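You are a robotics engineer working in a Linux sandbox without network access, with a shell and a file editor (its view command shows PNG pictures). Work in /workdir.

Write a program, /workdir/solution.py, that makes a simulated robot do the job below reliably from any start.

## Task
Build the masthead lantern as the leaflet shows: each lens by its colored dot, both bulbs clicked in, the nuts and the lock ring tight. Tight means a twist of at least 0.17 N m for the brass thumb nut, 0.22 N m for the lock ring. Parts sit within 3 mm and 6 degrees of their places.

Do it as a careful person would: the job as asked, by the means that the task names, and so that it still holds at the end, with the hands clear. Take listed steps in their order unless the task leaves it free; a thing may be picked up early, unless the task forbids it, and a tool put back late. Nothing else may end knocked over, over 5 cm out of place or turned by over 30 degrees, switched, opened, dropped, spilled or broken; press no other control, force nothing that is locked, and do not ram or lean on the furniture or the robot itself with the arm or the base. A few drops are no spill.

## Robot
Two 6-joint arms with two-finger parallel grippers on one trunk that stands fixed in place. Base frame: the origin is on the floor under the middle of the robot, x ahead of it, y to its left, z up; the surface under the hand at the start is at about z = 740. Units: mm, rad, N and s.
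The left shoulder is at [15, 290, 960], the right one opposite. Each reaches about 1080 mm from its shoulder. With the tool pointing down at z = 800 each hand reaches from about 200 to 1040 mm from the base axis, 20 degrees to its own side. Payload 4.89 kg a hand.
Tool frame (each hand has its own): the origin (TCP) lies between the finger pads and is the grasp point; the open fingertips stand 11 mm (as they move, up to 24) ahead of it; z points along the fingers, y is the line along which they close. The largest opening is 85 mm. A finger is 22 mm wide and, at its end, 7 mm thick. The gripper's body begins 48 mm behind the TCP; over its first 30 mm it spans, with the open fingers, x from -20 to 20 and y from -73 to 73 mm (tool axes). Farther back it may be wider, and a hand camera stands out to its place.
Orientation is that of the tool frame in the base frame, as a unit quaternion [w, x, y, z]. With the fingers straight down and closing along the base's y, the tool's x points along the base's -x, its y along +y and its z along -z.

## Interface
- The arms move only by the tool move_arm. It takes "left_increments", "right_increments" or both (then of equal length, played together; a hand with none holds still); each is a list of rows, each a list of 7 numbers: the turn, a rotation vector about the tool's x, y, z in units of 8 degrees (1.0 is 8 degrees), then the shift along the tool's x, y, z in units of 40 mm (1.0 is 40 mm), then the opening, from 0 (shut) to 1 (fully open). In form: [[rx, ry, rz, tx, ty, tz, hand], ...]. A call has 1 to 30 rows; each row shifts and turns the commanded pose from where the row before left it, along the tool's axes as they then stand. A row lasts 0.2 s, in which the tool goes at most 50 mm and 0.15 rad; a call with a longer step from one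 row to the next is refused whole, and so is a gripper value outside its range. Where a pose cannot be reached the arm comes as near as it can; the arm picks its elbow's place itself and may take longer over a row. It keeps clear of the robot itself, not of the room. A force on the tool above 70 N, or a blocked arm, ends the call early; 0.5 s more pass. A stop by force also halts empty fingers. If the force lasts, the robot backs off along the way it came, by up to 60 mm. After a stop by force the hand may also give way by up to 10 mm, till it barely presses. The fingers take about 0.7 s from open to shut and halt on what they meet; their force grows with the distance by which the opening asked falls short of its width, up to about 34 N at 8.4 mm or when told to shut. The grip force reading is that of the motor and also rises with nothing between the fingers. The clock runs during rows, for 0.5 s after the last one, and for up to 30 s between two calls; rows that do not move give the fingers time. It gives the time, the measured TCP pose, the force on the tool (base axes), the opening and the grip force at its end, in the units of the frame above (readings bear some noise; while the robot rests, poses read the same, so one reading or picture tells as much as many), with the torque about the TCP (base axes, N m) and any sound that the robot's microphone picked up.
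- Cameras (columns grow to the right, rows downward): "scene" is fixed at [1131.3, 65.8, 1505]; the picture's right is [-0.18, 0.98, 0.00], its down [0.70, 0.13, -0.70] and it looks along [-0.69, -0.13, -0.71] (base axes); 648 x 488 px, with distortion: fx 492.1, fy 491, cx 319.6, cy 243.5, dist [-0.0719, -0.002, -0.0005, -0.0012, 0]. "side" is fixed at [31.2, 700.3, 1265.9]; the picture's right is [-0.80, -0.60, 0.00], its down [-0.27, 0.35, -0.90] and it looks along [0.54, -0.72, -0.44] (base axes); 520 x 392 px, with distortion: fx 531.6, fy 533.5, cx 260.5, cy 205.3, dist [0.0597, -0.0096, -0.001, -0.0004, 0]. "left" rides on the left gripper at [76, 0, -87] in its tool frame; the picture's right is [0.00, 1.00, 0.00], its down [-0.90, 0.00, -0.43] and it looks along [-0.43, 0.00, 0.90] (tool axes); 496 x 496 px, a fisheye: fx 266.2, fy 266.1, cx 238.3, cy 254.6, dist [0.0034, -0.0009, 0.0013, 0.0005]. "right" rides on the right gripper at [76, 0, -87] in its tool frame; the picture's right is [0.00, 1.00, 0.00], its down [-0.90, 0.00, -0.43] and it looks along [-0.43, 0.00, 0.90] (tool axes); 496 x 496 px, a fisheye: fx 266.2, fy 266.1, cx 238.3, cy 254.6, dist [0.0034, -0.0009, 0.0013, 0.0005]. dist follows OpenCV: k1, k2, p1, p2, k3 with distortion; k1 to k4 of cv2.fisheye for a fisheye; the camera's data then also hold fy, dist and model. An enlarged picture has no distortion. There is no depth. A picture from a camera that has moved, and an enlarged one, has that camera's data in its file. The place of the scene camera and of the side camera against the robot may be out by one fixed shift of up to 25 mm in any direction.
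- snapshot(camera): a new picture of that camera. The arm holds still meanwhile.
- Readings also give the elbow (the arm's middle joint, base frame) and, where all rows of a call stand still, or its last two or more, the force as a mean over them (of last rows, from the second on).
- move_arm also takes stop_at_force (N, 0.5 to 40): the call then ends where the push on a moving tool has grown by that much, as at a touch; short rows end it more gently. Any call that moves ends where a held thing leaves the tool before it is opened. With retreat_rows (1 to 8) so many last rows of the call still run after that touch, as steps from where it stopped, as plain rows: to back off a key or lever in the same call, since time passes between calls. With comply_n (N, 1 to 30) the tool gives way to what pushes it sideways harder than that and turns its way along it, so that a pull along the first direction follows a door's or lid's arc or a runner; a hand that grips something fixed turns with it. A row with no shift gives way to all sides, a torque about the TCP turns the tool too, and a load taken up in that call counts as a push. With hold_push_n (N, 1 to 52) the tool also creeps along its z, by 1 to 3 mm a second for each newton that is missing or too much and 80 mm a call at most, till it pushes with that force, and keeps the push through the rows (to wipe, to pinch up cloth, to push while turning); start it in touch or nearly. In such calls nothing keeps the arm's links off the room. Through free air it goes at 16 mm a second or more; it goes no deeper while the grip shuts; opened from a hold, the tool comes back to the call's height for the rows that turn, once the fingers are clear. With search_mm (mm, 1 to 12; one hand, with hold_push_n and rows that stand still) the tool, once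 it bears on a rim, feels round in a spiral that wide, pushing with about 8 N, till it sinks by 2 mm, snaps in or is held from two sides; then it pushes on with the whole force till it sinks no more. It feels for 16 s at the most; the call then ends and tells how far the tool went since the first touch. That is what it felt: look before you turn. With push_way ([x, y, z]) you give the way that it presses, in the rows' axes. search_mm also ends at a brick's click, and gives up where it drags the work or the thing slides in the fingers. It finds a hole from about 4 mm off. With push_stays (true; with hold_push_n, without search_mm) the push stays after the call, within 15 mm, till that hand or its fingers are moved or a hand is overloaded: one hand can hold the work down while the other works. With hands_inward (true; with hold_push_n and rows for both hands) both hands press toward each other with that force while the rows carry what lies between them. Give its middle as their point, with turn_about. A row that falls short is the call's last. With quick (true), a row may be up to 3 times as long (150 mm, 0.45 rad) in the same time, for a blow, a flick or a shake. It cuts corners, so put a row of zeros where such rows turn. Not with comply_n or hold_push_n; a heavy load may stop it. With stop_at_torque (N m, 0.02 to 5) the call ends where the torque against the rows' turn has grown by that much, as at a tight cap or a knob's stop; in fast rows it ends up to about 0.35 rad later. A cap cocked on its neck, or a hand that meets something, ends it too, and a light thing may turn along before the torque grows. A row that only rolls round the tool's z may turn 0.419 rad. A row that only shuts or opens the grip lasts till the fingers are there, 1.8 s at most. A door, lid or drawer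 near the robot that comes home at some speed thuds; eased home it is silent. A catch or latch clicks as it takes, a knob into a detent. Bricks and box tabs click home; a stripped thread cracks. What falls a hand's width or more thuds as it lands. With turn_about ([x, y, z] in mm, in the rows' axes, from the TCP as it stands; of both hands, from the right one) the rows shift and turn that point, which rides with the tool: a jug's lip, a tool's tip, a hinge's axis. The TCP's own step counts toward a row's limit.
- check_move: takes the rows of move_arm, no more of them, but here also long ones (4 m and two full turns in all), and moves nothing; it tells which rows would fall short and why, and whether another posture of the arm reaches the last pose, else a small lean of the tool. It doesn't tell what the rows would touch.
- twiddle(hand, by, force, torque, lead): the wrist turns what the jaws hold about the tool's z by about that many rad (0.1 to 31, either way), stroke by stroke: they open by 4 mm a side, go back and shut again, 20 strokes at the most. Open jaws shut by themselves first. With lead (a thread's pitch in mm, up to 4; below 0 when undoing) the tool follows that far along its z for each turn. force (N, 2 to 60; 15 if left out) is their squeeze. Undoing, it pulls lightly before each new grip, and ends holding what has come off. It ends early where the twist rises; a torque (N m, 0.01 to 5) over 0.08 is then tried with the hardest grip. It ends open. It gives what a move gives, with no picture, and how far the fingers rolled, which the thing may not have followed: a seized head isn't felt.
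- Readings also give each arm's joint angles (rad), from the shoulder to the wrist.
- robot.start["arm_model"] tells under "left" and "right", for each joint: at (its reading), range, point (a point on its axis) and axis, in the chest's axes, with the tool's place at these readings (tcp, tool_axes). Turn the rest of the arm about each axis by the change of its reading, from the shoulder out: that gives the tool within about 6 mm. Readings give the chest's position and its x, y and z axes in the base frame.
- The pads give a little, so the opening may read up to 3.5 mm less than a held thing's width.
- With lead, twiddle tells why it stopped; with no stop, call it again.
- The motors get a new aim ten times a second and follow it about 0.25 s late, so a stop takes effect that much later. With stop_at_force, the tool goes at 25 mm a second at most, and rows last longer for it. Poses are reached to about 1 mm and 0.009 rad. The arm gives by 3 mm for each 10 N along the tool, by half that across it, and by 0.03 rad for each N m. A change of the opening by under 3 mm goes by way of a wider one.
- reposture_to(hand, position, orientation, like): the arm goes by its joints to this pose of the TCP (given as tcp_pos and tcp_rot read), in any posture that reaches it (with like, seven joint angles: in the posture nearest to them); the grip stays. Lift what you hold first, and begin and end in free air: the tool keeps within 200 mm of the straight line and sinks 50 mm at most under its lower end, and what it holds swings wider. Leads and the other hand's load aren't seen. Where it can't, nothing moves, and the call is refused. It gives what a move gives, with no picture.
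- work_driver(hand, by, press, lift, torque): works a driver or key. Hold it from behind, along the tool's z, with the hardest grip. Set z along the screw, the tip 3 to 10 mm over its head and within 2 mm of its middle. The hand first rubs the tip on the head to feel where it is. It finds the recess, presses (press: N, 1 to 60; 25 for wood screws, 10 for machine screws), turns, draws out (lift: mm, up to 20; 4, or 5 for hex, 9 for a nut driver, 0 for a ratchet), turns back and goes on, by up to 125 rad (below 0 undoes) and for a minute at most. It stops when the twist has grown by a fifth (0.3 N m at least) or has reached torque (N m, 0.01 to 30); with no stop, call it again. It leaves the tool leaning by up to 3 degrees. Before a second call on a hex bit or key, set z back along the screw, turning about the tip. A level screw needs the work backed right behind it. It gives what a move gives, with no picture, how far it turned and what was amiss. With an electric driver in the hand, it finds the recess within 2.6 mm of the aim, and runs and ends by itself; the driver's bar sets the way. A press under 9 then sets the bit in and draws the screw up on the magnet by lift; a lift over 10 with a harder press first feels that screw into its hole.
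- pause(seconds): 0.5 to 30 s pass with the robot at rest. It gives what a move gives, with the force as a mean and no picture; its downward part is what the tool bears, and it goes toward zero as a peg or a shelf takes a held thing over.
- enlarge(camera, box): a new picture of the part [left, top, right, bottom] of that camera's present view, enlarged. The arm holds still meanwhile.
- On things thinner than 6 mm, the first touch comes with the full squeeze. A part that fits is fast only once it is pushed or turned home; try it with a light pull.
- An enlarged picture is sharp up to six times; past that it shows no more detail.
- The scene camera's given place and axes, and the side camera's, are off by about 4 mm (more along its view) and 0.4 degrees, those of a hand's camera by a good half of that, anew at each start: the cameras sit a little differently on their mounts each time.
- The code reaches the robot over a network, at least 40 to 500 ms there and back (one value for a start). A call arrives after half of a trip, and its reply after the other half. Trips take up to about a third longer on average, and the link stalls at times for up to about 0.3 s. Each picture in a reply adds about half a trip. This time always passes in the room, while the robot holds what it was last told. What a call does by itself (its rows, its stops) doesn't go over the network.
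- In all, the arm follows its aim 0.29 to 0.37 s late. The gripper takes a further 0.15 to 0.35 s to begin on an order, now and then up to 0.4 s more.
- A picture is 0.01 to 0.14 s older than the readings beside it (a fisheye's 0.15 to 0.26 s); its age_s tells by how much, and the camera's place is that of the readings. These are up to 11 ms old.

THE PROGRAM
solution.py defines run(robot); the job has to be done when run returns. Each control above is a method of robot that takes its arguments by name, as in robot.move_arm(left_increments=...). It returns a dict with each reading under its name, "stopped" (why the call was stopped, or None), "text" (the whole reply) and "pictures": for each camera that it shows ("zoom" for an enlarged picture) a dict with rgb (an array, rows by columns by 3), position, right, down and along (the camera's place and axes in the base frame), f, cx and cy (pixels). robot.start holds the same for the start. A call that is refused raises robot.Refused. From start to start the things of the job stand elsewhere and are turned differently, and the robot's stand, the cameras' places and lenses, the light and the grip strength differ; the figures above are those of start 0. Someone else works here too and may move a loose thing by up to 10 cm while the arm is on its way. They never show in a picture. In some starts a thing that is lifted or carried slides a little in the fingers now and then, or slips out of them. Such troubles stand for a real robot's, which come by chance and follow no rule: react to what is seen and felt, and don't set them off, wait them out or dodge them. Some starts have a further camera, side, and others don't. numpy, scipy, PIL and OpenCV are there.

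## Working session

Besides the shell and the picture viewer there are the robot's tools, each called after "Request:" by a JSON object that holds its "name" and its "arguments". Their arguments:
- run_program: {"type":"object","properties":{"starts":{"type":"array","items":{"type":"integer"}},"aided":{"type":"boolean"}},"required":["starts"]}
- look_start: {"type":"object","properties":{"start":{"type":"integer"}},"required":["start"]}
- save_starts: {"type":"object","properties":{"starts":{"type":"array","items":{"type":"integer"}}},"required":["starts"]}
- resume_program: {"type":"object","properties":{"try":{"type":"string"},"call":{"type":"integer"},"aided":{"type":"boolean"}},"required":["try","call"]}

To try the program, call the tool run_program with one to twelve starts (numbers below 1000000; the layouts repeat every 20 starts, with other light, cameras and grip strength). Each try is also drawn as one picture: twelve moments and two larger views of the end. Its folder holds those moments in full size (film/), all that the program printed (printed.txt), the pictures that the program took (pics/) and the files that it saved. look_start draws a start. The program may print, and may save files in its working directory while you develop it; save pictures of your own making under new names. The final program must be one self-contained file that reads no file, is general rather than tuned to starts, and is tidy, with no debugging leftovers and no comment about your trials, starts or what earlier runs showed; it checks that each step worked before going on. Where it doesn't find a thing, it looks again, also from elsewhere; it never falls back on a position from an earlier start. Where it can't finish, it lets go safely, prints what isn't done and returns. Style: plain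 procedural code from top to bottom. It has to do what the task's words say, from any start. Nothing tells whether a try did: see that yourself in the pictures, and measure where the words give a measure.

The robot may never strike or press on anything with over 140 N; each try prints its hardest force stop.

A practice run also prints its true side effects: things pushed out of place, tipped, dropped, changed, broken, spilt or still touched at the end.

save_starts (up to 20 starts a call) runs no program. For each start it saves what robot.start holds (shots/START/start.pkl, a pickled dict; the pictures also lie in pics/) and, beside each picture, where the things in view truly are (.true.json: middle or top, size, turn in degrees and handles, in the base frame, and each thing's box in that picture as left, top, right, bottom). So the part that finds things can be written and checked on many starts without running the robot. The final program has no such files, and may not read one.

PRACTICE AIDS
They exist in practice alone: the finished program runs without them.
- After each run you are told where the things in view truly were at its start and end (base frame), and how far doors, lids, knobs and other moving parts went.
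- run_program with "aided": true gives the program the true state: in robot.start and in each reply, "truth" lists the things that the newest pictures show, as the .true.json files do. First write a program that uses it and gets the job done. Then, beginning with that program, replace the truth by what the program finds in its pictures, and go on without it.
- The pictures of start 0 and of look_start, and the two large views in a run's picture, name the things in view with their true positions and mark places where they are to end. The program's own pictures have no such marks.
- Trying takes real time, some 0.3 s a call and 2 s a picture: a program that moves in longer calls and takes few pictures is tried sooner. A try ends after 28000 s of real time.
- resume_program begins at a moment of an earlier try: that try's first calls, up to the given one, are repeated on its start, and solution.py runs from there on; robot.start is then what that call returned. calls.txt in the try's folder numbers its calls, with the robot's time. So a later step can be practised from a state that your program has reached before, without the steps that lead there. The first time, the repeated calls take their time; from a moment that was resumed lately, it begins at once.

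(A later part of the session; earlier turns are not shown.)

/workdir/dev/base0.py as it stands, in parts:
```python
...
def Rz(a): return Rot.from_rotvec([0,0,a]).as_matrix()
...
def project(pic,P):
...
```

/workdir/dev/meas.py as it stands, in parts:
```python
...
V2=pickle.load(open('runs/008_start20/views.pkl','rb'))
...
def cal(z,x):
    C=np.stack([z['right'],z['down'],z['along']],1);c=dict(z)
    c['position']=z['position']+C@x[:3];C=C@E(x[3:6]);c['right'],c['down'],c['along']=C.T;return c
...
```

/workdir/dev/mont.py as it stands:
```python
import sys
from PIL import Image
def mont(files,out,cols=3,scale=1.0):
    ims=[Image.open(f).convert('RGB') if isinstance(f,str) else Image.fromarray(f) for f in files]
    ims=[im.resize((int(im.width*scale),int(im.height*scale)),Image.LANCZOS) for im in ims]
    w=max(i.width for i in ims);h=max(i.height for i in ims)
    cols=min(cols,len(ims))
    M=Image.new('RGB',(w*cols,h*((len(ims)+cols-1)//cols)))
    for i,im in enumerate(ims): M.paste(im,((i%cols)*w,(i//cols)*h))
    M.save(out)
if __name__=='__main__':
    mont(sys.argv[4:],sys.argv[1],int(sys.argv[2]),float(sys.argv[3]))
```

View /workdir/tmp/m.png

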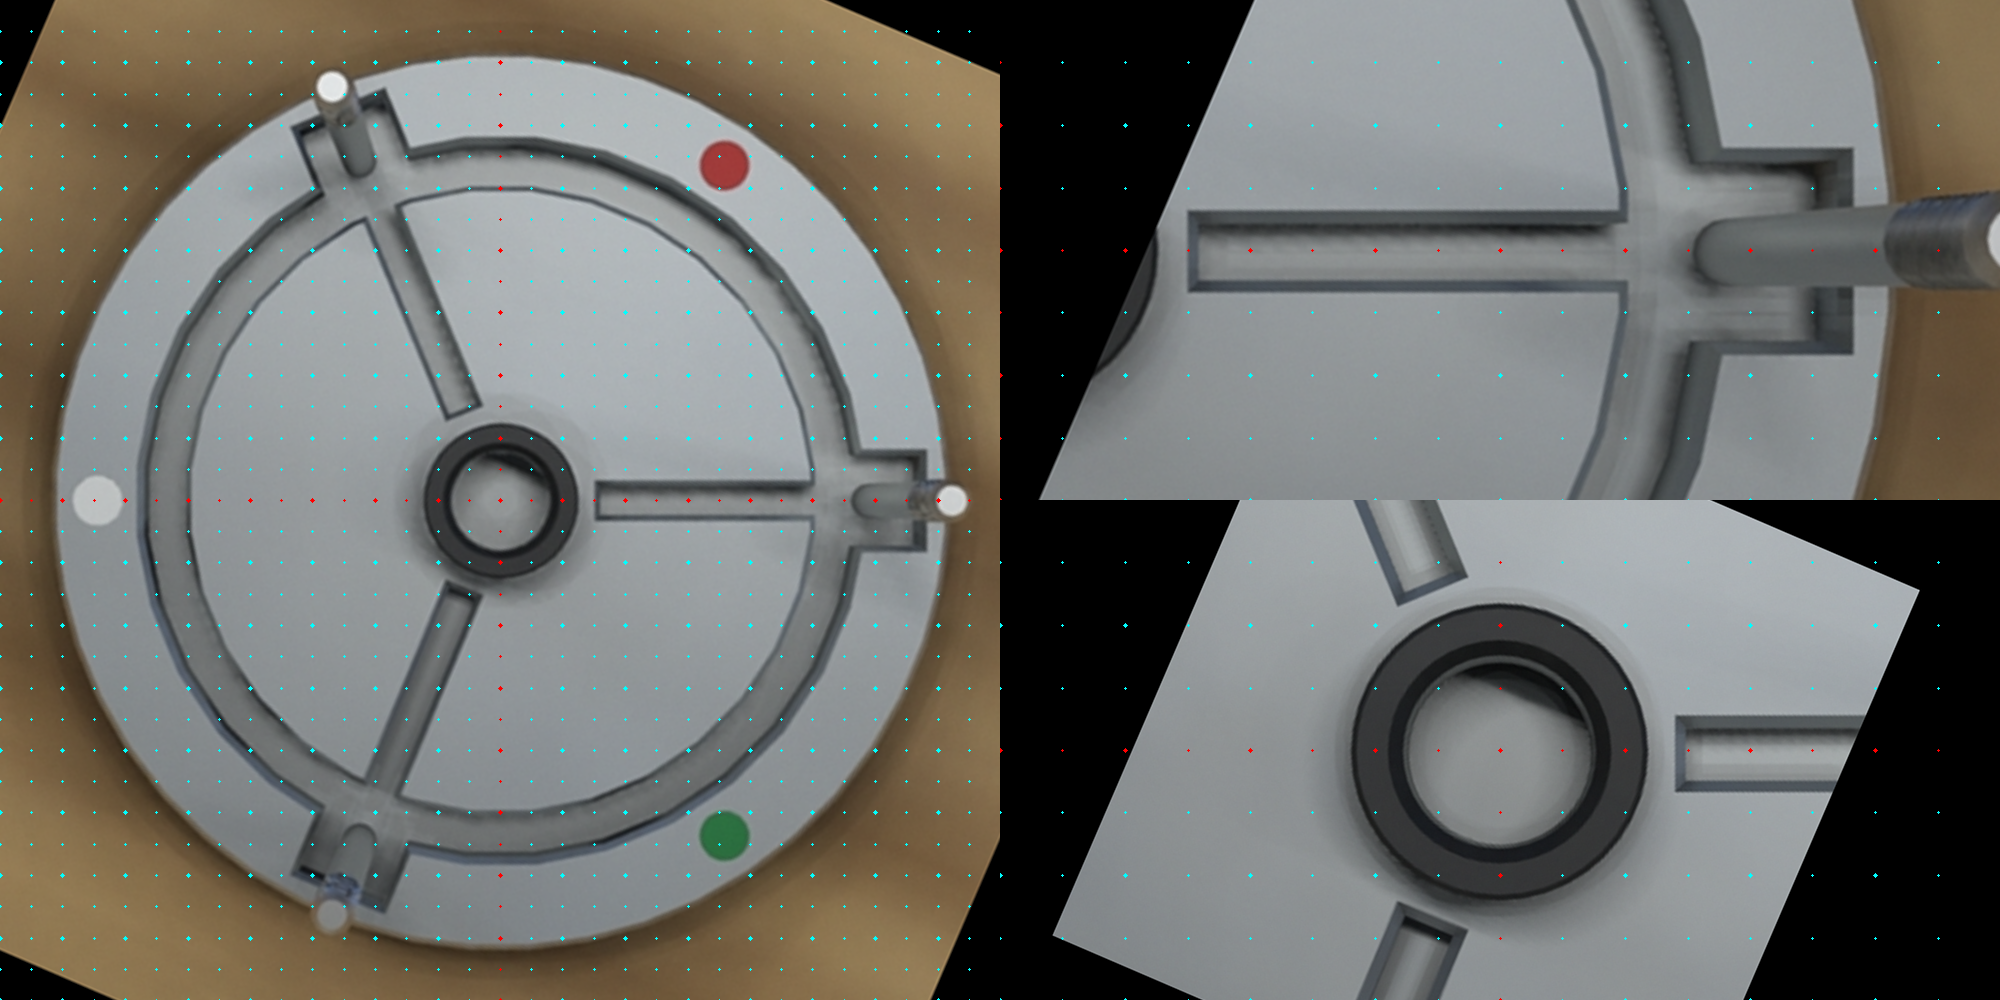

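```bash
cd /workdir && cat > dev/meas2.py <<'E'
import sys; sys.path.insert(0,'dev')
from meas import *
from scipy.ndimage import maximum_filter
def grad(z):
    f=gaussian_filter(np.sqrt(z['rgb'].astype(float)+4),(0.8,0.8,0))
    return np.gradient(f,axis=1),np.gradient(f,axis=0)
def circ_score(zs,c,rs,hs,ang=np.radians(np.arange(0,360,4)),cap=0.6):
    out=0
    for z in zs:
        gx,gy=grad(z)
        d=np.stack([np.cos(ang),np.sin(ang),0*ang],-1)
        P=np.array([*c,0])+rs[:,None,None,None]*d[None,None]+hs[None,:,None,None]*np.array([0,0,1.])
        T=np.cross([0,0,1],d)
        u=project(z,P.reshape(-1,3));t=project(z,(P+T*.1).reshape(-1,3))-u;t/=np.linalg.norm(t,axis=1)[:,None]
        s=0
        for k in range(3):
            s=s+(map_coordinates(gx[...,k],u.T[::-1],order=1)*t[:,1]-map_coordinates(gy[...,k],u.T[::-1],order=1)*t[:,0])**2
        out=out+np.tanh(np.sqrt(s)/cap).reshape(P.shape[:3]).mean(-1)
    return out/len(zs)
def peaks(sc,rs,hs,n=8):
    m=(sc==maximum_filter(sc,(5,9)))
    I=np.argwhere(m);I=sorted(I,key=lambda i:-sc[tuple(i)])[:n]
    return [(float(round(rs[i],2)),float(round(hs[j]-740,2)),float(round(sc[i,j],2))) for i,j in I]
def ray(z,u):
    d=z['along']+z['right']*(u[0]-z['cx'])/z['f']+z['down']*(u[1]-z['cy'])/z['f'];return d/np.linalg.norm(d)
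def blob(z,P,rad,sign=1):
    u=project(z,P)[0];g=sign*z['rgb'].astype(float).mean(-1);yy,xx=np.mgrid[:496,:496];r=z['f']*rad/np.linalg.norm(P-z['position'])
    for it in range(5):
        m=np.hypot(xx-u[0],yy-u[1])<r
        lo,hi=np.percentile(g[m],[30,99]);w=np.clip(((g-lo)/(hi-lo)-0.5)/0.25,0,1)*m
        u=np.array([(w*xx).sum(),(w*yy).sum()])/w.sum()
    return u
if __name__=='__main__':
    ctr=np.array([543.11,51.02]);yaw=np.radians(113.0)
    zs=[cal(z,X) for z in Z]
    for r0,r1,h0,h1 in[(6,14,765,780),(47,60,752,764),(69,74,738,764)]:
        rs=np.arange(r0,r1,.1);hs=np.arange(h0,h1,.2)
        print(peaks(circ_score(zs+([cal(V2['basec0'],X),cal(V2['basec2'],X)] if r0<10 else []),ctr,rs,hs),rs,hs,5))
    for ang in(0,112.5):
        P=np.r_[ctr,817]+Rz(yaw+np.radians(ang))@[60,0,0]
        W=[zs[i] for i in(0,6,10,11)]+([zs[9]] if ang==0 else [zs[9]])
        W=[zs[i] for i in(0,6,10,11)]
        U=[blob(z,P,5) for z in W]
        s=least_squares(lambda p:np.concatenate([project(z,p)[0]-u for z,u in zip(W,U)]),P)
        print('stud',Rz(-yaw-np.radians(ang))@(s.x-np.r_[ctr,740]),s.fun)
    # deck
    zs=[cal(V2[k],X) for k in('deck0','deck1','deck2')]
    from scipy.optimize import minimize
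    f=lambda c:-circ_score(zs[:1],c,np.arange(68,71,.2),np.array([744.])).max()
    c=min([minimize(f,c0,method='Nelder-Mead',options=dict(initial_simplex=c0+np.array([[0,0],[.5,0],[0,.5]]),xatol=.02)) for c0 in np.array([[667,307],[666,308.]])],key=lambda r:r.fun).x;print(c)
    for r0,r1,h0,h1 in[(3,18,760,790),(20,27,740,775),(68,72,738,748)]:
        rs=np.arange(r0,r1,.1);hs=np.arange(h0,h1,.2)
        print(peaks(circ_score(zs,c,rs,hs,cap=.3),rs,hs,8))
    z=zs[0]
    for ang in (0,112.5,-112.5):
        P=np.r_[c,744]+Rz(np.radians(-122-90+ang))@[60.5,0,0]
        u=blob(z,P,7);d=ray(z,u);Q=z['position']+d*(744-z['position'][2])/d[2]
        f=lambda c:-circ_score(zs[:1],c,np.arange(3,5,.1),np.array([744.]),cap=.3).max()
        r=minimize(f,Q[:2],method='Nelder-Mead',options=dict(initial_simplex=Q[:2]+np.array([[0,0],[.5,0],[0,.5]]),xatol=.02));q=r.x-c
        print('hole',np.hypot(*q),np.degrees(np.arctan2(q[1],q[0])),circ_score(zs[:1],r.x,np.arange(3,5,.1),np.array([744.]),cap=.3).ravel())
    # side profile
    ims=[]
    for z,cc,w,h in[(zs[2],c,36,50),(zs[1],c,72,50)]:
        rr=np.cross(np.r_[cc,760]-z['position'],[0,0,1]);rr/=np.linalg.norm(rr)
        xx,yy=np.meshgrid(np.arange(w-72,w,.08),np.arange(h,-5,-.08))
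        u=project(z,(np.r_[cc,740]+xx[...,None]*rr+yy[...,None]*np.array([0,0,1])).reshape(-1,3)).reshape(*xx.shape,2).astype(np.float32)
        im=cv2.remap((255*(z['rgb']/255)**.5).astype(np.uint8),u[...,0],u[...,1],cv2.INTER_CUBIC)
        for x in range(-35,75,5):
            for y in range(0,50,5): cv2.circle(im,(round((x-w+72)/.08),round((h-y)/.08)),2 if x%10==y%10==0 else 1,(255,0,0) if x*y==0 else(0,255,255),-1)
        ims.append(im)
    Image.fromarray(np.hstack(ims)).save('tmp/m.png')
E
python3 dev/meas2.py
cat > dev/meas3.py <<'E'
import sys; sys.path.insert(0,'dev')
from meas2 import *
from scipy.optimize import minimize
V=pickle.load(open('runs/004_start0/views.pkl','rb'))
ims=[]
for n,c,h,R in[('lock ring0',(635,-315),23,29),('lens dome0',(626,-223),39,24),('seal ring0',(679,-121),8,24),('wide bulb0',(481,-278),35,9.5),('slim bulb0',(385,-392),37,8),('brass thumb nut2',(422,-305),16,12),('light screen2',(633+16,-397-8.2),48,6.5)]:
    z=V[n+'_0_0'];c=np.array(c,float)
    hh=np.array([740.+(h if 'dome' not in n else 3)])
    f=lambda c:-circ_score([z],c,np.arange(R-2,R+1,.1),hh).max()
    G=[c+[a,b] for a in np.arange(-3,3.1,.6) for b in np.arange(-3,3.1,.6)]
    c=min(G,key=f);c=minimize(f,c,method='Nelder-Mead',options=dict(initial_simplex=c+np.array([[0,0],[.3,0],[0,.3]]),xatol=.02)).x
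    rs=np.arange(1,R+2,.05);sc=circ_score([z],c,rs,hh)
    print(n,c,[p for p in peaks(sc,rs,hh,7) if p[2]>.1])
    z=V[n+'_40_58']
    rr=np.cross(np.r_[c,760]-z['position'],[0,0,1]);rr/=np.linalg.norm(rr)
    xx,yy=np.meshgrid(np.arange(-32,32,.13),np.arange(58,-18,-.13))
    u=project(z,(np.r_[c,740]+xx[...,None]*rr+yy[...,None]*np.array([0,0,1])).reshape(-1,3)).reshape(*xx.shape,2).astype(np.float32)
    im=cv2.remap((255*(z['rgb']/255)**.7).astype(np.uint8),u[...,0],u[...,1],cv2.INTER_CUBIC)
    for x in range(-30,35,5):
        for y in range(-15,60,5): cv2.circle(im,(round((x+32)/.13),round((58-y)/.13)),2 if x%10==y%10==0 else 1,(255,0,0) if x*y==0 else(0,255,255),-1)
    v=np.r_[c,760]-z['position'];print('  tan elev',-v[2]/np.hypot(*v[:2]))
    ims.append(im)
from mont import mont
mont(ims,'tmp/m2.png',4)
E
python3 dev/meas3.py
```

```text
[(12.0, 33.4, 0.88), (9.0, 33.8, 0.81), (7.8, 32.6, 0.79), (12.6, 25.0, 0.72), (12.5, 26.2, 0.71)]
[(49.7, 20.8, 0.88), (58.3, 20.8, 0.78), (57.8, 18.6, 0.78), (57.3, 19.6, 0.77), (50.8, 19.4, 0.74)]
[(71.4, 20.8, 0.91), (72.0, 19.6, 0.91), (71.5, -1.4, 0.36), (71.8, 1.4, 0.36), (72.3, 3.6, 0.36)]
stud [59.38 -0.04 79.09] [-0.14  0.32 -0.63 -0.29  0.33 -0.23  0.44  0.16]
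stud [61.31  0.16 73.52] [-0.62  0.2   2.47  0.39  0.41  0.54 -2.31 -1.2 ]
[666.78 307.77]
[(5.1, 44.0, 0.97), (5.0, 45.6, 0.94), (14.0, 44.8, 0.87), (5.2, 40.2, 0.86), (6.6, 44.8, 0.86), (7.9, 23.0, 0.84), (8.1, 21.6, 0.84), (5.7, 20.0, 0.83)]
[(25.4, 6.6, 0.76), (23.9, 29.0, 0.75), (23.6, 22.4, 0.73), (23.1, 29.8, 0.71), (26.4, 7.0, 0.68), (23.5, 24.4, 0.68), (23.1, 26.2, 0.66), (24.1, 27.4, 0.65)]
[(70.1, 5.0, 0.67), (71.4, 1.0, 0.58), (69.4, -2.0, 0.26), (68.8, -2.0, 0.25)]
hole 60.40179741426113 148.23498881535497 [0.59 0.66 0.74 0.8  0.85 0.88 0.89 0.9  0.91 0.95 0.98 0.99 0.99 1.   0.99 0.99 0.98 0.95 0.89 0.77]
hole 69.11396279041388 -110.74509103049894 [0.4  0.4  0.39 0.38 0.37 0.36 0.35 0.33 0.32 0.31 0.29 0.28 0.27 0.26 0.25 0.25 0.24 0.24 0.24 0.24]
hole 55.98207610307725 37.88504057574318 [0.36 0.35 0.34 0.32 0.3  0.27 0.25 0.23 0.22 0.21 0.2  0.2  0.2  0.2  0.2  0.2  0.19 0.19 0.18 0.18]
lock ring0 [ 632.   -312.81] [(28.4, 23.0, 1.0), (22.5, 23.0, 1.0), (21.7, 23.0, 1.0), (29.2, 23.0, 0.82), (30.95, 23.0, 0.24), (19.75, 23.0, 0.23), (29.8, 23.0, 0.2)]
  tan elev 0.5868387846754678
lens dome0 [ 622.72 -220.42] [(23.05, 3.0, 0.82), (24.4, 3.0, 0.82), (18.6, 3.0, 0.69), (20.5, 3.0, 0.52), (16.0, 3.0, 0.16), (13.6, 3.0, 0.12), (10.4, 3.0, 0.11)]
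  tan elev 0.6403598816457307
seal ring0 [ 675.66 -119.08] [(16.05, 8.0, 0.97), (23.95, 8.0, 0.93), (15.65, 8.0, 0.86), (16.95, 8.0, 0.83), (23.5, 8.0, 0.73), (14.2, 8.0, 0.52), (25.45, 8.0, 0.47)]
  tan elev 0.5564154586893897
wide bulb0 [ 478.59 -276.36] [(9.6, 35.0, 0.99), (9.95, 35.0, 0.58), (8.7, 35.0, 0.4), (7.85, 35.0, 0.21), (11.0, 35.0, 0.2)]
  tan elev 0.6773275033185648
slim bulb0 [ 382.52 -390.3 ] [(8.1, 37.0, 0.99), (8.45, 37.0, 0.57), (7.2, 37.0, 0.39), (6.3, 37.0, 0.24), (9.45, 37.0, 0.16)]
  tan elev 0.8948519873920943
brass thumb nut2 [ 419.6  -302.51] [(4.05, 16.0, 1.0), (11.15, 16.0, 1.0), (3.5, 16.0, 0.94), (11.5, 16.0, 0.83), (1.3, 16.0, 0.31), (13.05, 16.0, 0.29)]
  tan elev 0.8489450378107671
light screen2 [ 647.19 -403.93] [(6.5, 48.0, 0.97), (3.95, 48.0, 0.95), (3.55, 48.0, 0.92), (5.7, 48.0, 0.88), (1.0, 48.0, 0.17), (8.15, 48.0, 0.17), (7.95, 48.0, 0.17)]
  tan elev 0.6289865490866942
```

View /workdir/tmp/m.png

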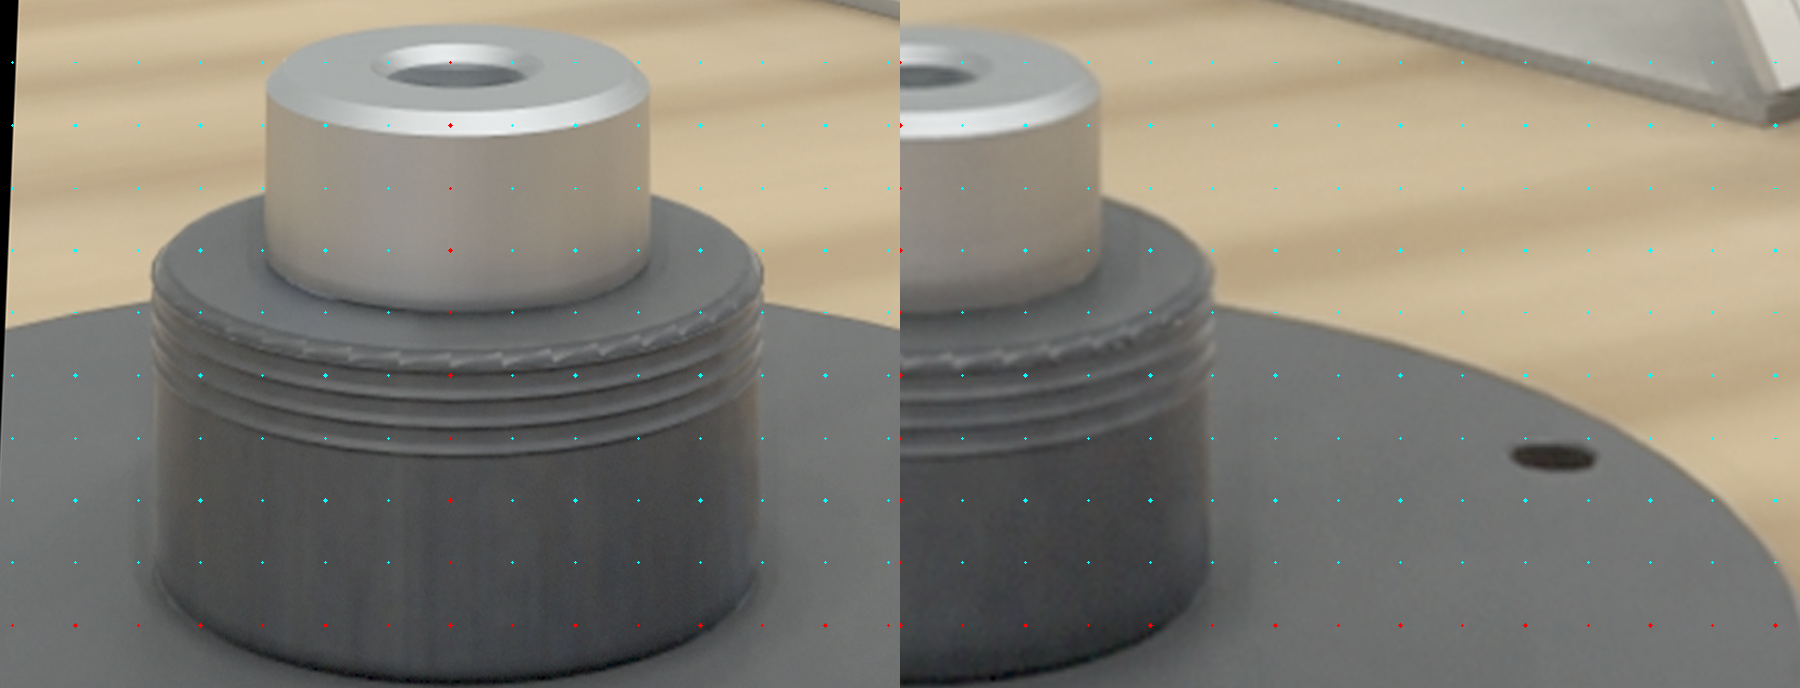

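View /workdir/tmp/m2.png

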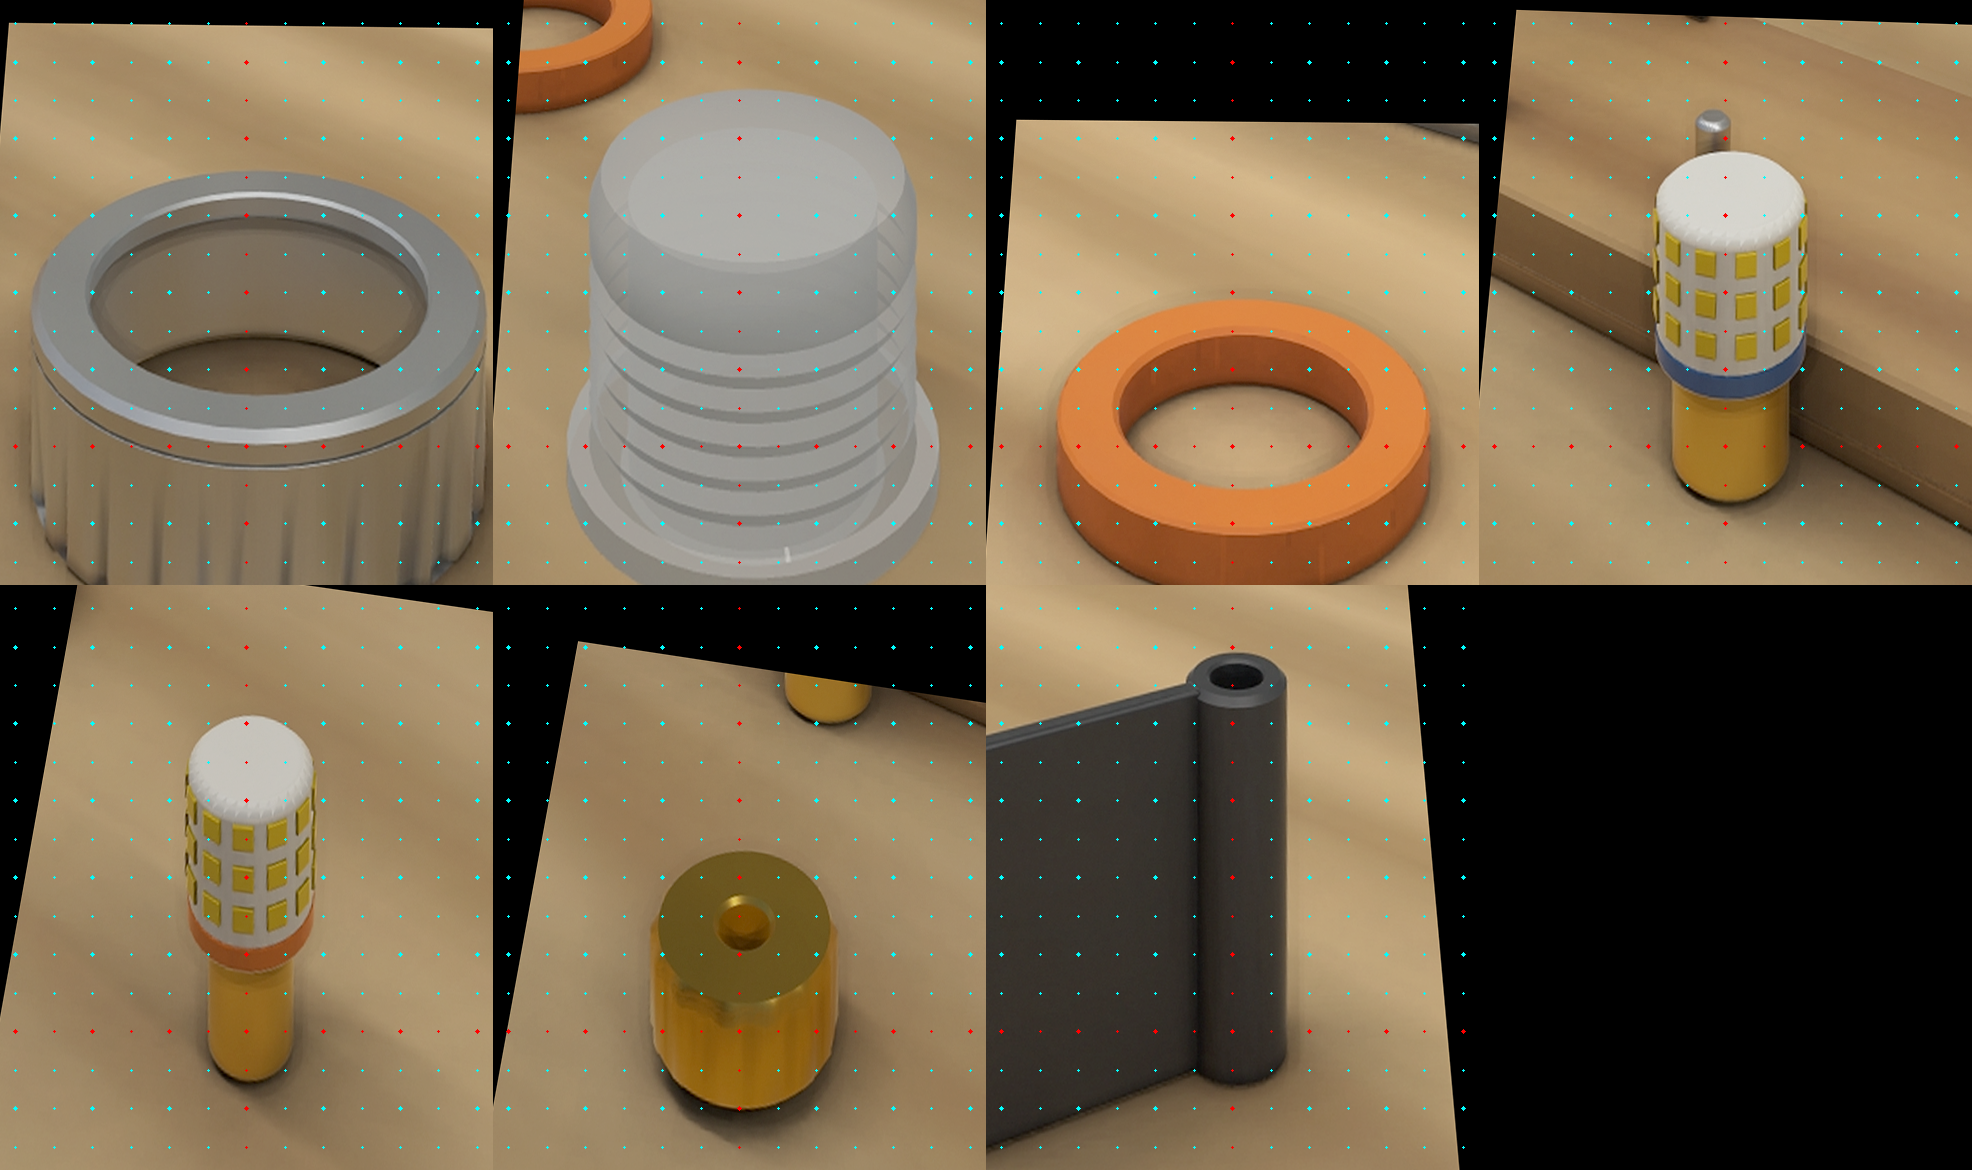

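```bash
cd /workdir
cat > dev/mech.py <<'E'
import numpy as np, cv2, pickle, sys
from scipy.spatial.transform import Rotation as Rot
S={'cmd':{},'grip':{'left':1.,'right':1.}}
DOWN=np.diag([-1.,1,-1])
def quatR(q): return Rot.from_quat([q[1],q[2],q[3],q[0]]).as_matrix()
def pose(h):
    r=S['r']; return np.array(r[h+'_tcp_pos'],float), quatR(r[h+'_tcp_rot'])
def Rz(a): return Rot.from_rotvec([0,0,a]).as_matrix()
def Ry(a): return Rot.from_rotvec([0,a,0]).as_matrix()
def rv(R): return Rot.from_matrix(R).as_rotvec()
def wrap(a): return (a+np.pi)%(2*np.pi)-np.pi
def heading(h,p):
    s=1 if h=='left' else -1
    d=np.array(p[:2])-[60,420*s]
    return np.arctan2(d[1],d[0])+s*np.arcsin(133/np.hypot(*d))
def yaw_of(R): return np.arctan2(-R[0,1],R[1,1])
STD=('time_s','left_','right_','chest','left joints','right joints','truth')
def log(tag,h):
    r=S['r'];p,R=pose(h)
    extra=[l for l in r['text'].split('\n') if not l.startswith(STD)]
    print(f"{S['n']} t{r['time_s']} {tag}",p,'e',p-S['cmd'][h][0],np.degrees(rv(R@S['cmd'][h][1].T)),'F',r.get(h+'_mean force',r[h+'_ft_force']),r[h+'_moment'],'w',r[h+'_width'],r[h+'_grip_force'],r['stopped'] or '',extra or '',flush=True)
def call(name,**kw):
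    S['n']=S.get('n',0)+1
    r=getattr(S['robot'],name)(**kw)
    if 'time_s' in r: S['r']=r
    return r
def sync(h):
    p,R=pose(h)
    S['cmd'][h]=(p,S['cmd'][h][1] if np.linalg.norm(rv(R@S['cmd'][h][1].T))<0.008 else R)
def play(h,rows,tag='',**kw):
    rows=[[float(x) for x in r] for r in rows]
    for i in range(0,len(rows),30):
        r=call('move_arm',**{h+'_increments':rows[i:i+30]},**kw)
        log(tag,h)
        if r['stopped']: break
    if r['stopped'] or 'hold_push_n' in kw or 'comply_n' in kw or np.linalg.norm(pose(h)[0]-S['cmd'][h][0])>8: sync(h)
    return r
def rows_to(h,p1,R1,step=40):
    p0,R0=S['cmd'][h];p1=np.array(p1,float)
    h0,h1=heading(h,p0),heading(h,p1)
    y0,y1=h0+wrap(yaw_of(R0)-h0),h1+wrap(yaw_of(R1)-h1)
    A,B=Rz(-y0)@R0,Rz(-y1)@R1;w=rv(A.T@B)
    n=max(1,int(np.ceil(max(np.linalg.norm(p1-p0)/step,np.hypot(y1-y0,np.linalg.norm(w))/0.14))))
    Rs=[Rz(y0+(y1-y0)*i/n)@A@Rot.from_rotvec(w*i/n).as_matrix() for i in range(n+1)]
    S['cmd'][h]=(p1,R1)
    return [[*(rv(Rs[i].T@Rs[i+1])/np.radians(8)),*(Rs[i].T@(p1-p0)/n/40),S['grip'][h]] for i in range(n)]
def still(h,n): return [[0,0,0,0,0,0,S['grip'][h]]]*n
def go(h,p,R=None,step=40,tag='go',**kw):
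    return play(h,rows_to(h,p,S['cmd'][h][1] if R is None else R,step),tag,**kw)
def servo(h,p,R,tol=0.35):
    go(h,p,R,3,'sv')
    for i in range(10):
        e=np.array(p)-pose(h)[0]
        if np.hypot(*e[:2])<tol and abs(e[2])<1: break
        go(h,S['cmd'][h][0]+e*0.7,R,3,'sv')
def grip(h,w,tag='grip'):
    S['grip'][h]=w/85; return play(h,still(h,2),tag)
def tip(w): return 24-(57-np.sqrt(57**2-(w/2-5)**2))*13/14.07
def truth(name): return [t for t in S['r']['truth'] if t['name']==name]
def showtruth(*names):
    for n in names: print('   T',n,[(t['centre'],t['yaw'],t['tilt']) for t in truth(n)])
SAFE=920
def pick(h,xy,ztip,yaw,w,wopen):
    R=Rz(yaw)@DOWN
    S['grip'][h]=wopen/85
    go(h,[*xy,SAFE],R)
    z=ztip+tip(w)
    go(h,[*xy,z+40],R,10)
    go(h,[*xy,z],R,3,stop_at_force=8)
    servo(h,[*xy,z],R,0.5)
    grip(h,0)
    p=pose(h)[0]
    go(h,[*xy,SAFE],R,20)
    return p
def park(h):
    p=S['cmd'][h][0]
    go(h,[p[0],p[1],max(p[2],SAFE+30)])
    go(h,[420,600 if h=='left' else -500,1000],DOWN)
def init(robot):
    S['robot']=robot; S['r']=robot.start
    sys.stdout=open('log.txt','w')
    np.set_printoptions(precision=1,suppress=True,linewidth=200)
    for h in('left','right'):
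        p,R=pose(h)
        S['cmd'][h]=(p,R)
        S['grip'][h]=0 if robot.start[h+'_grip_force']>8 else min(1,robot.start[h+'_width']/85)
def put(h,xy,z,yaw,force,n,wopen,**kw):
    R=Rz(yaw)@DOWN
    go(h,[*xy,max(SAFE,z+20)],R)
    go(h,[*xy,z+12],R,8)
    servo(h,[*xy,z],R)
    for k in range(n): play(h,still(h,15),'push',hold_push_n=force,**kw)
    if wopen: release(h,wopen)
def release(h,wopen):
    grip(h,wopen)
    p=S['cmd'][h][0]
    go(h,p+[0,0,25],None,5)
    go(h,[p[0],p[1],max(SAFE,p[2]+50)])
E
cat dev/mech.py > solution.py; cat >> solution.py <<'E'
def run(robot):
    init(robot)
    B=np.array([543.6,50.1]);a=np.radians(113.1)
    U=lambda t:np.array([np.cos(t),np.sin(t)])
    park('left');h='right'
    for w in(0,30,60,85):
        S['grip'][h]=w/85
        go(h,[600,-100,790],DOWN)
        go(h,[600,-100,740+tip(w)+4],DOWN,3)
        play(h,still(h,15),'table %.1f'%(740+tip(w)),hold_push_n=3)
        go(h,[600,-100,790])
    go(h,[600,-100,SAFE])
    t=truth('wide bulb')[0]
    pick(h,t['centre'][:2],758,0,19,40)
    put(h,B,740+33.5+3+18+tip(19),0,6,1,0)
    showtruth('wide bulb')
    play(h,still(h,15),'push',hold_push_n=12)
    play(h,still(h,15),'push',hold_push_n=20)
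    play(h,still(h,15),'push',hold_push_n=30)
    play(h,still(h,10),'push',hold_push_n=2)
    release(h,30)
    showtruth('wide bulb','lantern base')
    for t,ang in zip(truth('light screen'),(0,112.5,-112.5)):
        d=np.radians(t['yaw']);tube=np.array(t['centre'][:2])+18*U(d)
        pick(h,tube-22*U(d),t['foot_top_z'][0]+26,d+np.pi,3,25)
        s=a+np.radians(ang)
        put(h,B+(60.4-22)*U(s),740+77.5+3+26+24,s+np.pi,6,3,14)
        showtruth('light screen','lantern base')
    park(h);h='left'
    for n,ang,dep in[('red lens',56.25,23),('green lens',-56.25,23),('white lens',180,31)]:
        t=truth(n)[0];d=np.radians(t['yaw'])
        mid=np.array(t['centre'][:2])+(dep/2-2.9)*U(d)
        s=a+np.radians(ang)
        f=min((1,-1),key=lambda f:max(abs(wrap(d+f*np.pi/2-heading(h,mid))),abs(wrap(s+f*np.pi/2-heading(h,B)))))
        pick(h,mid,740+26,d+f*np.pi/2,5,25)
        put(h,B+54*U(s),740+21+3+26+24,s+f*np.pi/2,6,1,18)
        showtruth(n,'lantern base')
    t=truth('lantern deck')[0];d=np.radians(t['yaw']-90)
    y=wrap(d-a)/2
    pick(h,t['centre'][:2],740+9,y,48,70)
    put(h,B,740+77.5+3+9+tip(48),y+a-d,8,2,62)
    showtruth('lantern deck','lantern base')
    park(h)
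E
```

```text
(no output)
```

Request:
{"name": "run_program", "arguments": {"starts": [20], "aided": true}}

```text
start 20: the program ran to its end; ended at 425 s after 197 calls; force stops 0; side effects: none; picture: runs/009_start20/film.png
truly, at the start (base frame, mm): lantern base middle [544.0, 50.0, 779.0], turned -157.0 degrees; light screen middle [541.0, -196.0, 778.0], turned 93.0 degrees; light screen middle [453.0, -112.0, 764.0], turned 86.0 degrees; light screen middle [633.0, -398.0, 764.0], turned -27.0 degrees; red lens middle [519.0, 232.0, 764.0], turned -40.0 degrees; green lens middle [475.0, 331.0, 764.0], turned -30.0 degrees; white lens middle [400.0, 220.0, 764.0], turned -145.0 degrees; lantern deck middle [667.0, 307.0, 763.0], turned -122.0 degrees; seal ring middle [679.0, -121.0, 744.0], turned -118.0 degrees; lens dome middle [626.0, -223.0, 760.0], turned -101.0 degrees; wide bulb middle [481.0, -278.0, 758.0], turned -8.0 degrees; slim bulb middle [385.0, -392.0, 759.0], turned 91.0 degrees; brass thumb nut middle [367.0, -98.0, 748.0], turned 107.0 degrees; brass thumb nut middle [404.0, -150.0, 748.0], turned -15.0 degrees; brass thumb nut middle [422.0, -305.0, 748.0], turned 76.0 degrees; lock ring middle [635.0, -316.0, 752.0], turned -149.0 degrees
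truly, at the end (base frame, mm): lantern base middle [544.0, 50.0, 779.0], turned -157.0 degrees; light screen middle [528.0, 89.0, 778.0], turned 113.0 degrees; light screen middle [515.0, 20.0, 778.0], turned -134.0 degrees; light screen middle [586.0, 51.0, 778.0], turned 0.0 degrees; red lens middle [499.0, 58.0, 778.0], turned 170.0 degrees; green lens middle [568.0, 88.0, 778.0], turned 57.0 degrees; white lens middle [560.0, 12.0, 778.0], turned -67.0 degrees; lantern deck middle [544.0, 50.0, 825.0], turned -156.0 degrees; seal ring middle [679.0, -121.0, 744.0], turned -118.0 degrees; lens dome middle [626.0, -223.0, 760.0], turned -101.0 degrees; wide bulb middle [544.0, 50.0, 778.0], turned -9.0 degrees; slim bulb middle [385.0, -392.0, 759.0], turned 91.0 degrees; brass thumb nut middle [367.0, -98.0, 748.0], turned 107.0 degrees; brass thumb nut middle [404.0, -150.0, 748.0], turned -15.0 degrees; brass thumb nut middle [422.0, -305.0, 748.0], turned 76.0 degrees; lock ring middle [635.0, -316.0, 752.0], turned -149.0 degrees
```

```bash
cd /workdir; grep -v -E ' (go|sv) \[.*[0-9] +$' runs/009*/log.txt | cut -c1-260; grep -c ' sv ' runs/009*/log.txt
```

```text
5 t14.6 table 763.8 [600.4 -99.7 763.8] e [ 0.4  0.3 -4. ] [ 0.  -0.2 -0.1] F [-0.38, -0.28, 2.19] [0.01, 0.05, 0.02] w 0.0 22.0  
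9 t24.7 table 763.2 [ 599.5 -100.   763.3] e [-0.5  0.  -3.9] [ 0.  -0.2 -0.1] F [-0.51, -0.28, 2.54] [0.0, 0.03, 0.01] w 30.0 0.1  
13 t34.5 table 758.7 [600.1 -99.2 759. ] e [ 0.1  0.8 -3.7] [ 0.  -0.2 -0.1] F [-0.56, -0.28, 2.52] [-0.01, 0.02, 0.0] w 60.0 0.1  
17 t44.6 table 751.0 [ 599.7 -100.7  751.1] e [-0.3 -0.7 -3.9] [ 0.  -0.2 -0.1] F [-0.28, 0.09, 2.45] [-0.01, 0.04, -0.06] w 85.3 0.1  
28 t63.6 grip [ 481.2 -277.7  781.2] e [ 0.4  0.5 -2.7] [ 0.   0.  -0.1] F [0.22, 0.24, 0.08] [-0.02, 0.01, 0.01] w 18.5 28.6  
37 t82.3 push [544.   50.2 802.5] e [  1.3   0.1 -18.2] [ 0.  -0.1 -0.1] F [0.02, -1.51, 2.96] [-0.05, 0.05, 0.02] w 18.5 28.5  ['heard: snap']
   T wide bulb [([544.0, 50.0, 779.0], -8.0, 0)]
38 t86.2 push [543.9  50.3 802.5] e [-0.1  0.1  0. ] [-0.1 -0.2  0. ] F [-1.41, -4.61, 11.46] [-0.12, 0.04, 0.05] w 18.5 28.6  
39 t90.1 push [543.9  50.3 802.4] e [ 0.   0.  -0.1] [ 0.1 -0.2  0. ] F [-3.2, -4.1, 19.12] [-0.11, 0.11, 0.03] w 18.5 28.7  
40 t94.1 push [544.5  50.5 798.1] e [ 0.6  0.2 -4.3] [ 0.  -0.3  0. ] F [-3.22, -6.38, 27.83] [-0.19, 0.13, 0.05] w 18.5 28.5  
41 t97.0 push [544.2  50.5 798.1] e [-0.3  0.   0. ] [ 0.1 -0.2 -0.1] F [2.01, -1.67, 4.77] [0.0, -0.09, -0.02] w 18.5 28.9  ['heard: pop']
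42 t98.7 grip [543.3  49.8 797.1] e [-0.9 -0.7 -1. ] [ 0.1 -0.2 -0.1] F [0.68, 0.31, 0.67] [-0.02, 0.02, 0.01] w 30.5 0.0  
   T wide bulb [([543.0, 50.0, 778.0], -9.0, 0)]
   T lantern base [([544.0, 50.0, 779.0], -157.0, 0)]
50 t115.8 grip [ 541.2 -199.9  803.7] e [-0.8 -0.  -1.7] [ 0.   0.  -0.1] F [0.01, -0.16, -0.15] [0.0, 0.0, 0.01] w 2.8 23.9  
57 t130.4 push [528.5  86.  833.3] e [ -0.9   0.8 -39. ] [ 0.   0.  -0.3] F [0.21, 0.01, -0.15] [0.01, -0.02, 0.01] w 2.8 23.8  
58 t134.3 push [528.8  85.5 803.6] e [  0.3  -0.5 -29.7] [ 0.   0.  -0.1] F [-0.27, -0.32, 1.77] [-0.05, 0.07, 0.02] w 2.8 23.7  
59 t138.3 push [529.1  85.7 803.6] e [0.3 0.2 0. ] [ 0.   0.  -0.3] F [-1.14, -1.21, 5.92] [-0.03, 0.0, 0.02] w 2.8 24.0  
60 t140.4 grip [529.1  85.7 803.6] e [0. 0. 0.] [ 0.   0.  -0.3] F [-0.04, -0.05, 0.25] [-0.01, 0.02, 0.01] w 14.1 0.0  
   T light screen [([528.0, 89.0, 778.0], 113.0, 0), ([453.0, -112.0, 764.0], 86.0, 0), ([633.0, -398.0, 764.0], -27.0, 0)]
   T lantern base [([544.0, 50.0, 779.0], -157.0, 0)]
69 t158.1 grip [ 452.6 -116.2  790.1] e [-0.  -0.  -2.1] [ 0.   0.2 -0.3] F [-0.06, -0.19, 0.04] [0.02, 0.03, 0.03] w 2.9 23.7  
84 t183.8 push [517.3  22.9 835.4] e [ -0.3  -0.9 -37.3] [-0.  -0.3  0.1] F [0.12, 0.17, -0.2] [-0.02, -0.01, 0.0] w 2.9 24.2  
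85 t187.7 push [517.8  23.1 803.8] e [  0.5   0.2 -31.6] [-0.1 -0.2  0.1] F [-0.19, -0.04, 1.29] [-0.05, 0.09, 0.02] w 2.9 23.8  
86 t191.6 push [517.7  23.1 803.9] e [-0.1  0.   0.1] [-0.1 -0.4  0.1] F [-0.23, -0.09, 5.95] [-0.01, 0.01, 0.0] w 2.9 23.7  
87 t193.8 grip [517.6  23.  803.9] e [-0.1 -0.1  0. ] [-0.  -0.3  0.1] F [0.13, 0.16, 0.12] [0.01, -0.03, -0.01] w 13.9 0.0  
   T light screen [([528.0, 89.0, 778.0], 113.0, 0), ([515.0, 20.0, 778.0], -134.0, 0), ([633.0, -398.0, 764.0], -27.0, 0)]
   T lantern base [([544.0, 50.0, 779.0], -157.0, 0)]
95 t211.8 grip [ 629.8 -396.2  789.6] e [ 0.3  0.5 -2.1] [-0.1 -0.1 -0.1] F [0.05, 0.19, -0.02] [-0.02, -0.02, -0.03] w 2.9 24.2  
104 t229.9 push [581.9  50.6 832.4] e [  0.6  -0.3 -40.6] [ 0.  -0.1 -0.1] F [-0.01, 0.05, -0.27] [-0.03, -0.02, 0.0] w 2.9 23.7  
105 t233.8 push [582.1  50.8 803.3] e [  0.2   0.2 -29.1] [ 0.  -0.1 -0.1] F [-0.26, -0.18, 1.71] [-0.05, 0.04, 0.03] w 2.9 24.1  
106 t237.8 push [582.   50.9 803.3] e [-0.1  0.1  0. ] [ 0.  -0.1 -0.1] F [-0.71, -0.65, 5.93] [-0.06, 0.08, -0.03] w 2.9 24.3  
107 t240.2 grip [582.1  50.9 803.4] e [0.1 0.  0.1] [ 0.  -0.1 -0.1] F [-0.03, -0.03, 0.03] [-0.01, -0.03, -0.04] w 13.7 0.1  
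   T light screen [([528.0, 89.0, 778.0], 113.0, 0), ([515.0, 20.0, 778.0], -134.0, 0), ([585.0, 51.0, 778.0], 1.0, 0)]
   T lantern base [([544.0, 50.0, 779.0], -157.0, 0)]
119 t266.4 grip [525.  226.5 790. ] e [-1.6  0.9  0. ] [-0.   0.1  0.1] F [0.08, -0.15, 0.08] [-0.01, 0.04, -0.02] w 6.2 28.3  
126 t284.6 push [490.7  59.9 803.8] e [ -1.5   0.7 -10.1] [0.1 0.1 0.3] F [-0.77, 0.43, 4.31] [0.04, 0.05, 0.0] w 6.2 28.3  
127 t286.5 grip [490.7  59.9 803.9] e [0.  0.  0.1] [0.1 0.1 0.1] F [-0.19, -0.01, 0.29] [0.02, 0.01, 0.01] w 18.1 0.0  
   T red lens [([499.0, 58.0, 778.0], 170.0, 0)]
   T lantern base [([544.0, 50.0, 779.0], -157.0, 0)]
135 t303.2 grip [482.7 326.4 789.1] e [-0.6 -0.  -2.8] [0.1 0.1 0. ] F [0.05, -0.16, 0.02] [0.0, -0.01, -0.03] w 5.9 28.2  
148 t326.8 push [573.   95.4 803.4] e [  0.3   0.5 -12.1] [-0.1  0.  -0.2] F [-0.68, 0.31, 3.96] [0.03, 0.12, 0.0] w 5.9 28.1  
149 t328.9 grip [572.9  95.4 803.4] e [-0.1  0.   0. ] [-0.1 -0.1 -0.2] F [0.01, 0.08, 0.32] [0.02, 0.02, -0.03] w 18.1 0.0  
   T green lens [([568.0, 88.0, 778.0], 57.0, 0)]
   T lantern base [([544.0, 50.0, 779.0], -157.0, 0)]
165 t354.3 grip [389.7 213.  790. ] e [-0.5 -0.2 -3.2] [0.  0.3 0.3] F [0.08, 0.16, 0.02] [0.0, 0.02, -0.01] w 6.0 28.3  
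175 t374.4 push [565.1   0.4 803.9] e [  0.3   0.7 -13.1] [ 0.1  0.1 -0. ] F [-1.37, 1.49, 4.07] [0.09, 0.05, 0.01] w 6.0 27.9  
176 t376.6 grip [565.1   0.5 803.9] e [0.  0.1 0. ] [-0.   0.2 -0. ] F [-0.05, 0.06, 0.23] [0.01, 0.0, 0.01] w 17.4 0.1  
   T white lens [([560.0, 12.0, 778.0], -67.0, 0)]
   T lantern base [([544.0, 50.0, 779.0], -157.0, 0)]
184 t394.8 grip [667.  306.8 769.8] e [-0.3 -0.1 -3. ] [0.1 0.1 0.3] F [-0.01, 0.06, 0.23] [0.09, 0.01, 0.01] w 48.0 28.5  
191 t410.4 push [543.8  50.  832. ] e [  0.6  -0.7 -21.8] [ 0.1 -0.1  0.3] F [-1.02, 0.62, 3.09] [0.03, 0.1, -0.07] w 48.0 28.8  
192 t414.3 push [543.8  50.  832. ] e [0. 0. 0.] [ 0.1 -0.1  0.2] F [-1.66, 0.93, 6.23] [-0.01, 0.04, -0.05] w 48.0 29.0  
193 t416.5 grip [543.7  50.1 832.1] e [-0.1  0.1  0.1] [ 0.2 -0.1  0.3] F [-0.13, -0.09, -0.24] [0.0, 0.03, 0.05] w 62.4 0.0  
   T lantern deck [([544.0, 50.0, 825.0], -156.0, 0)]
   T lantern base [([544.0, 50.0, 779.0], -157.0, 0)]
75
```

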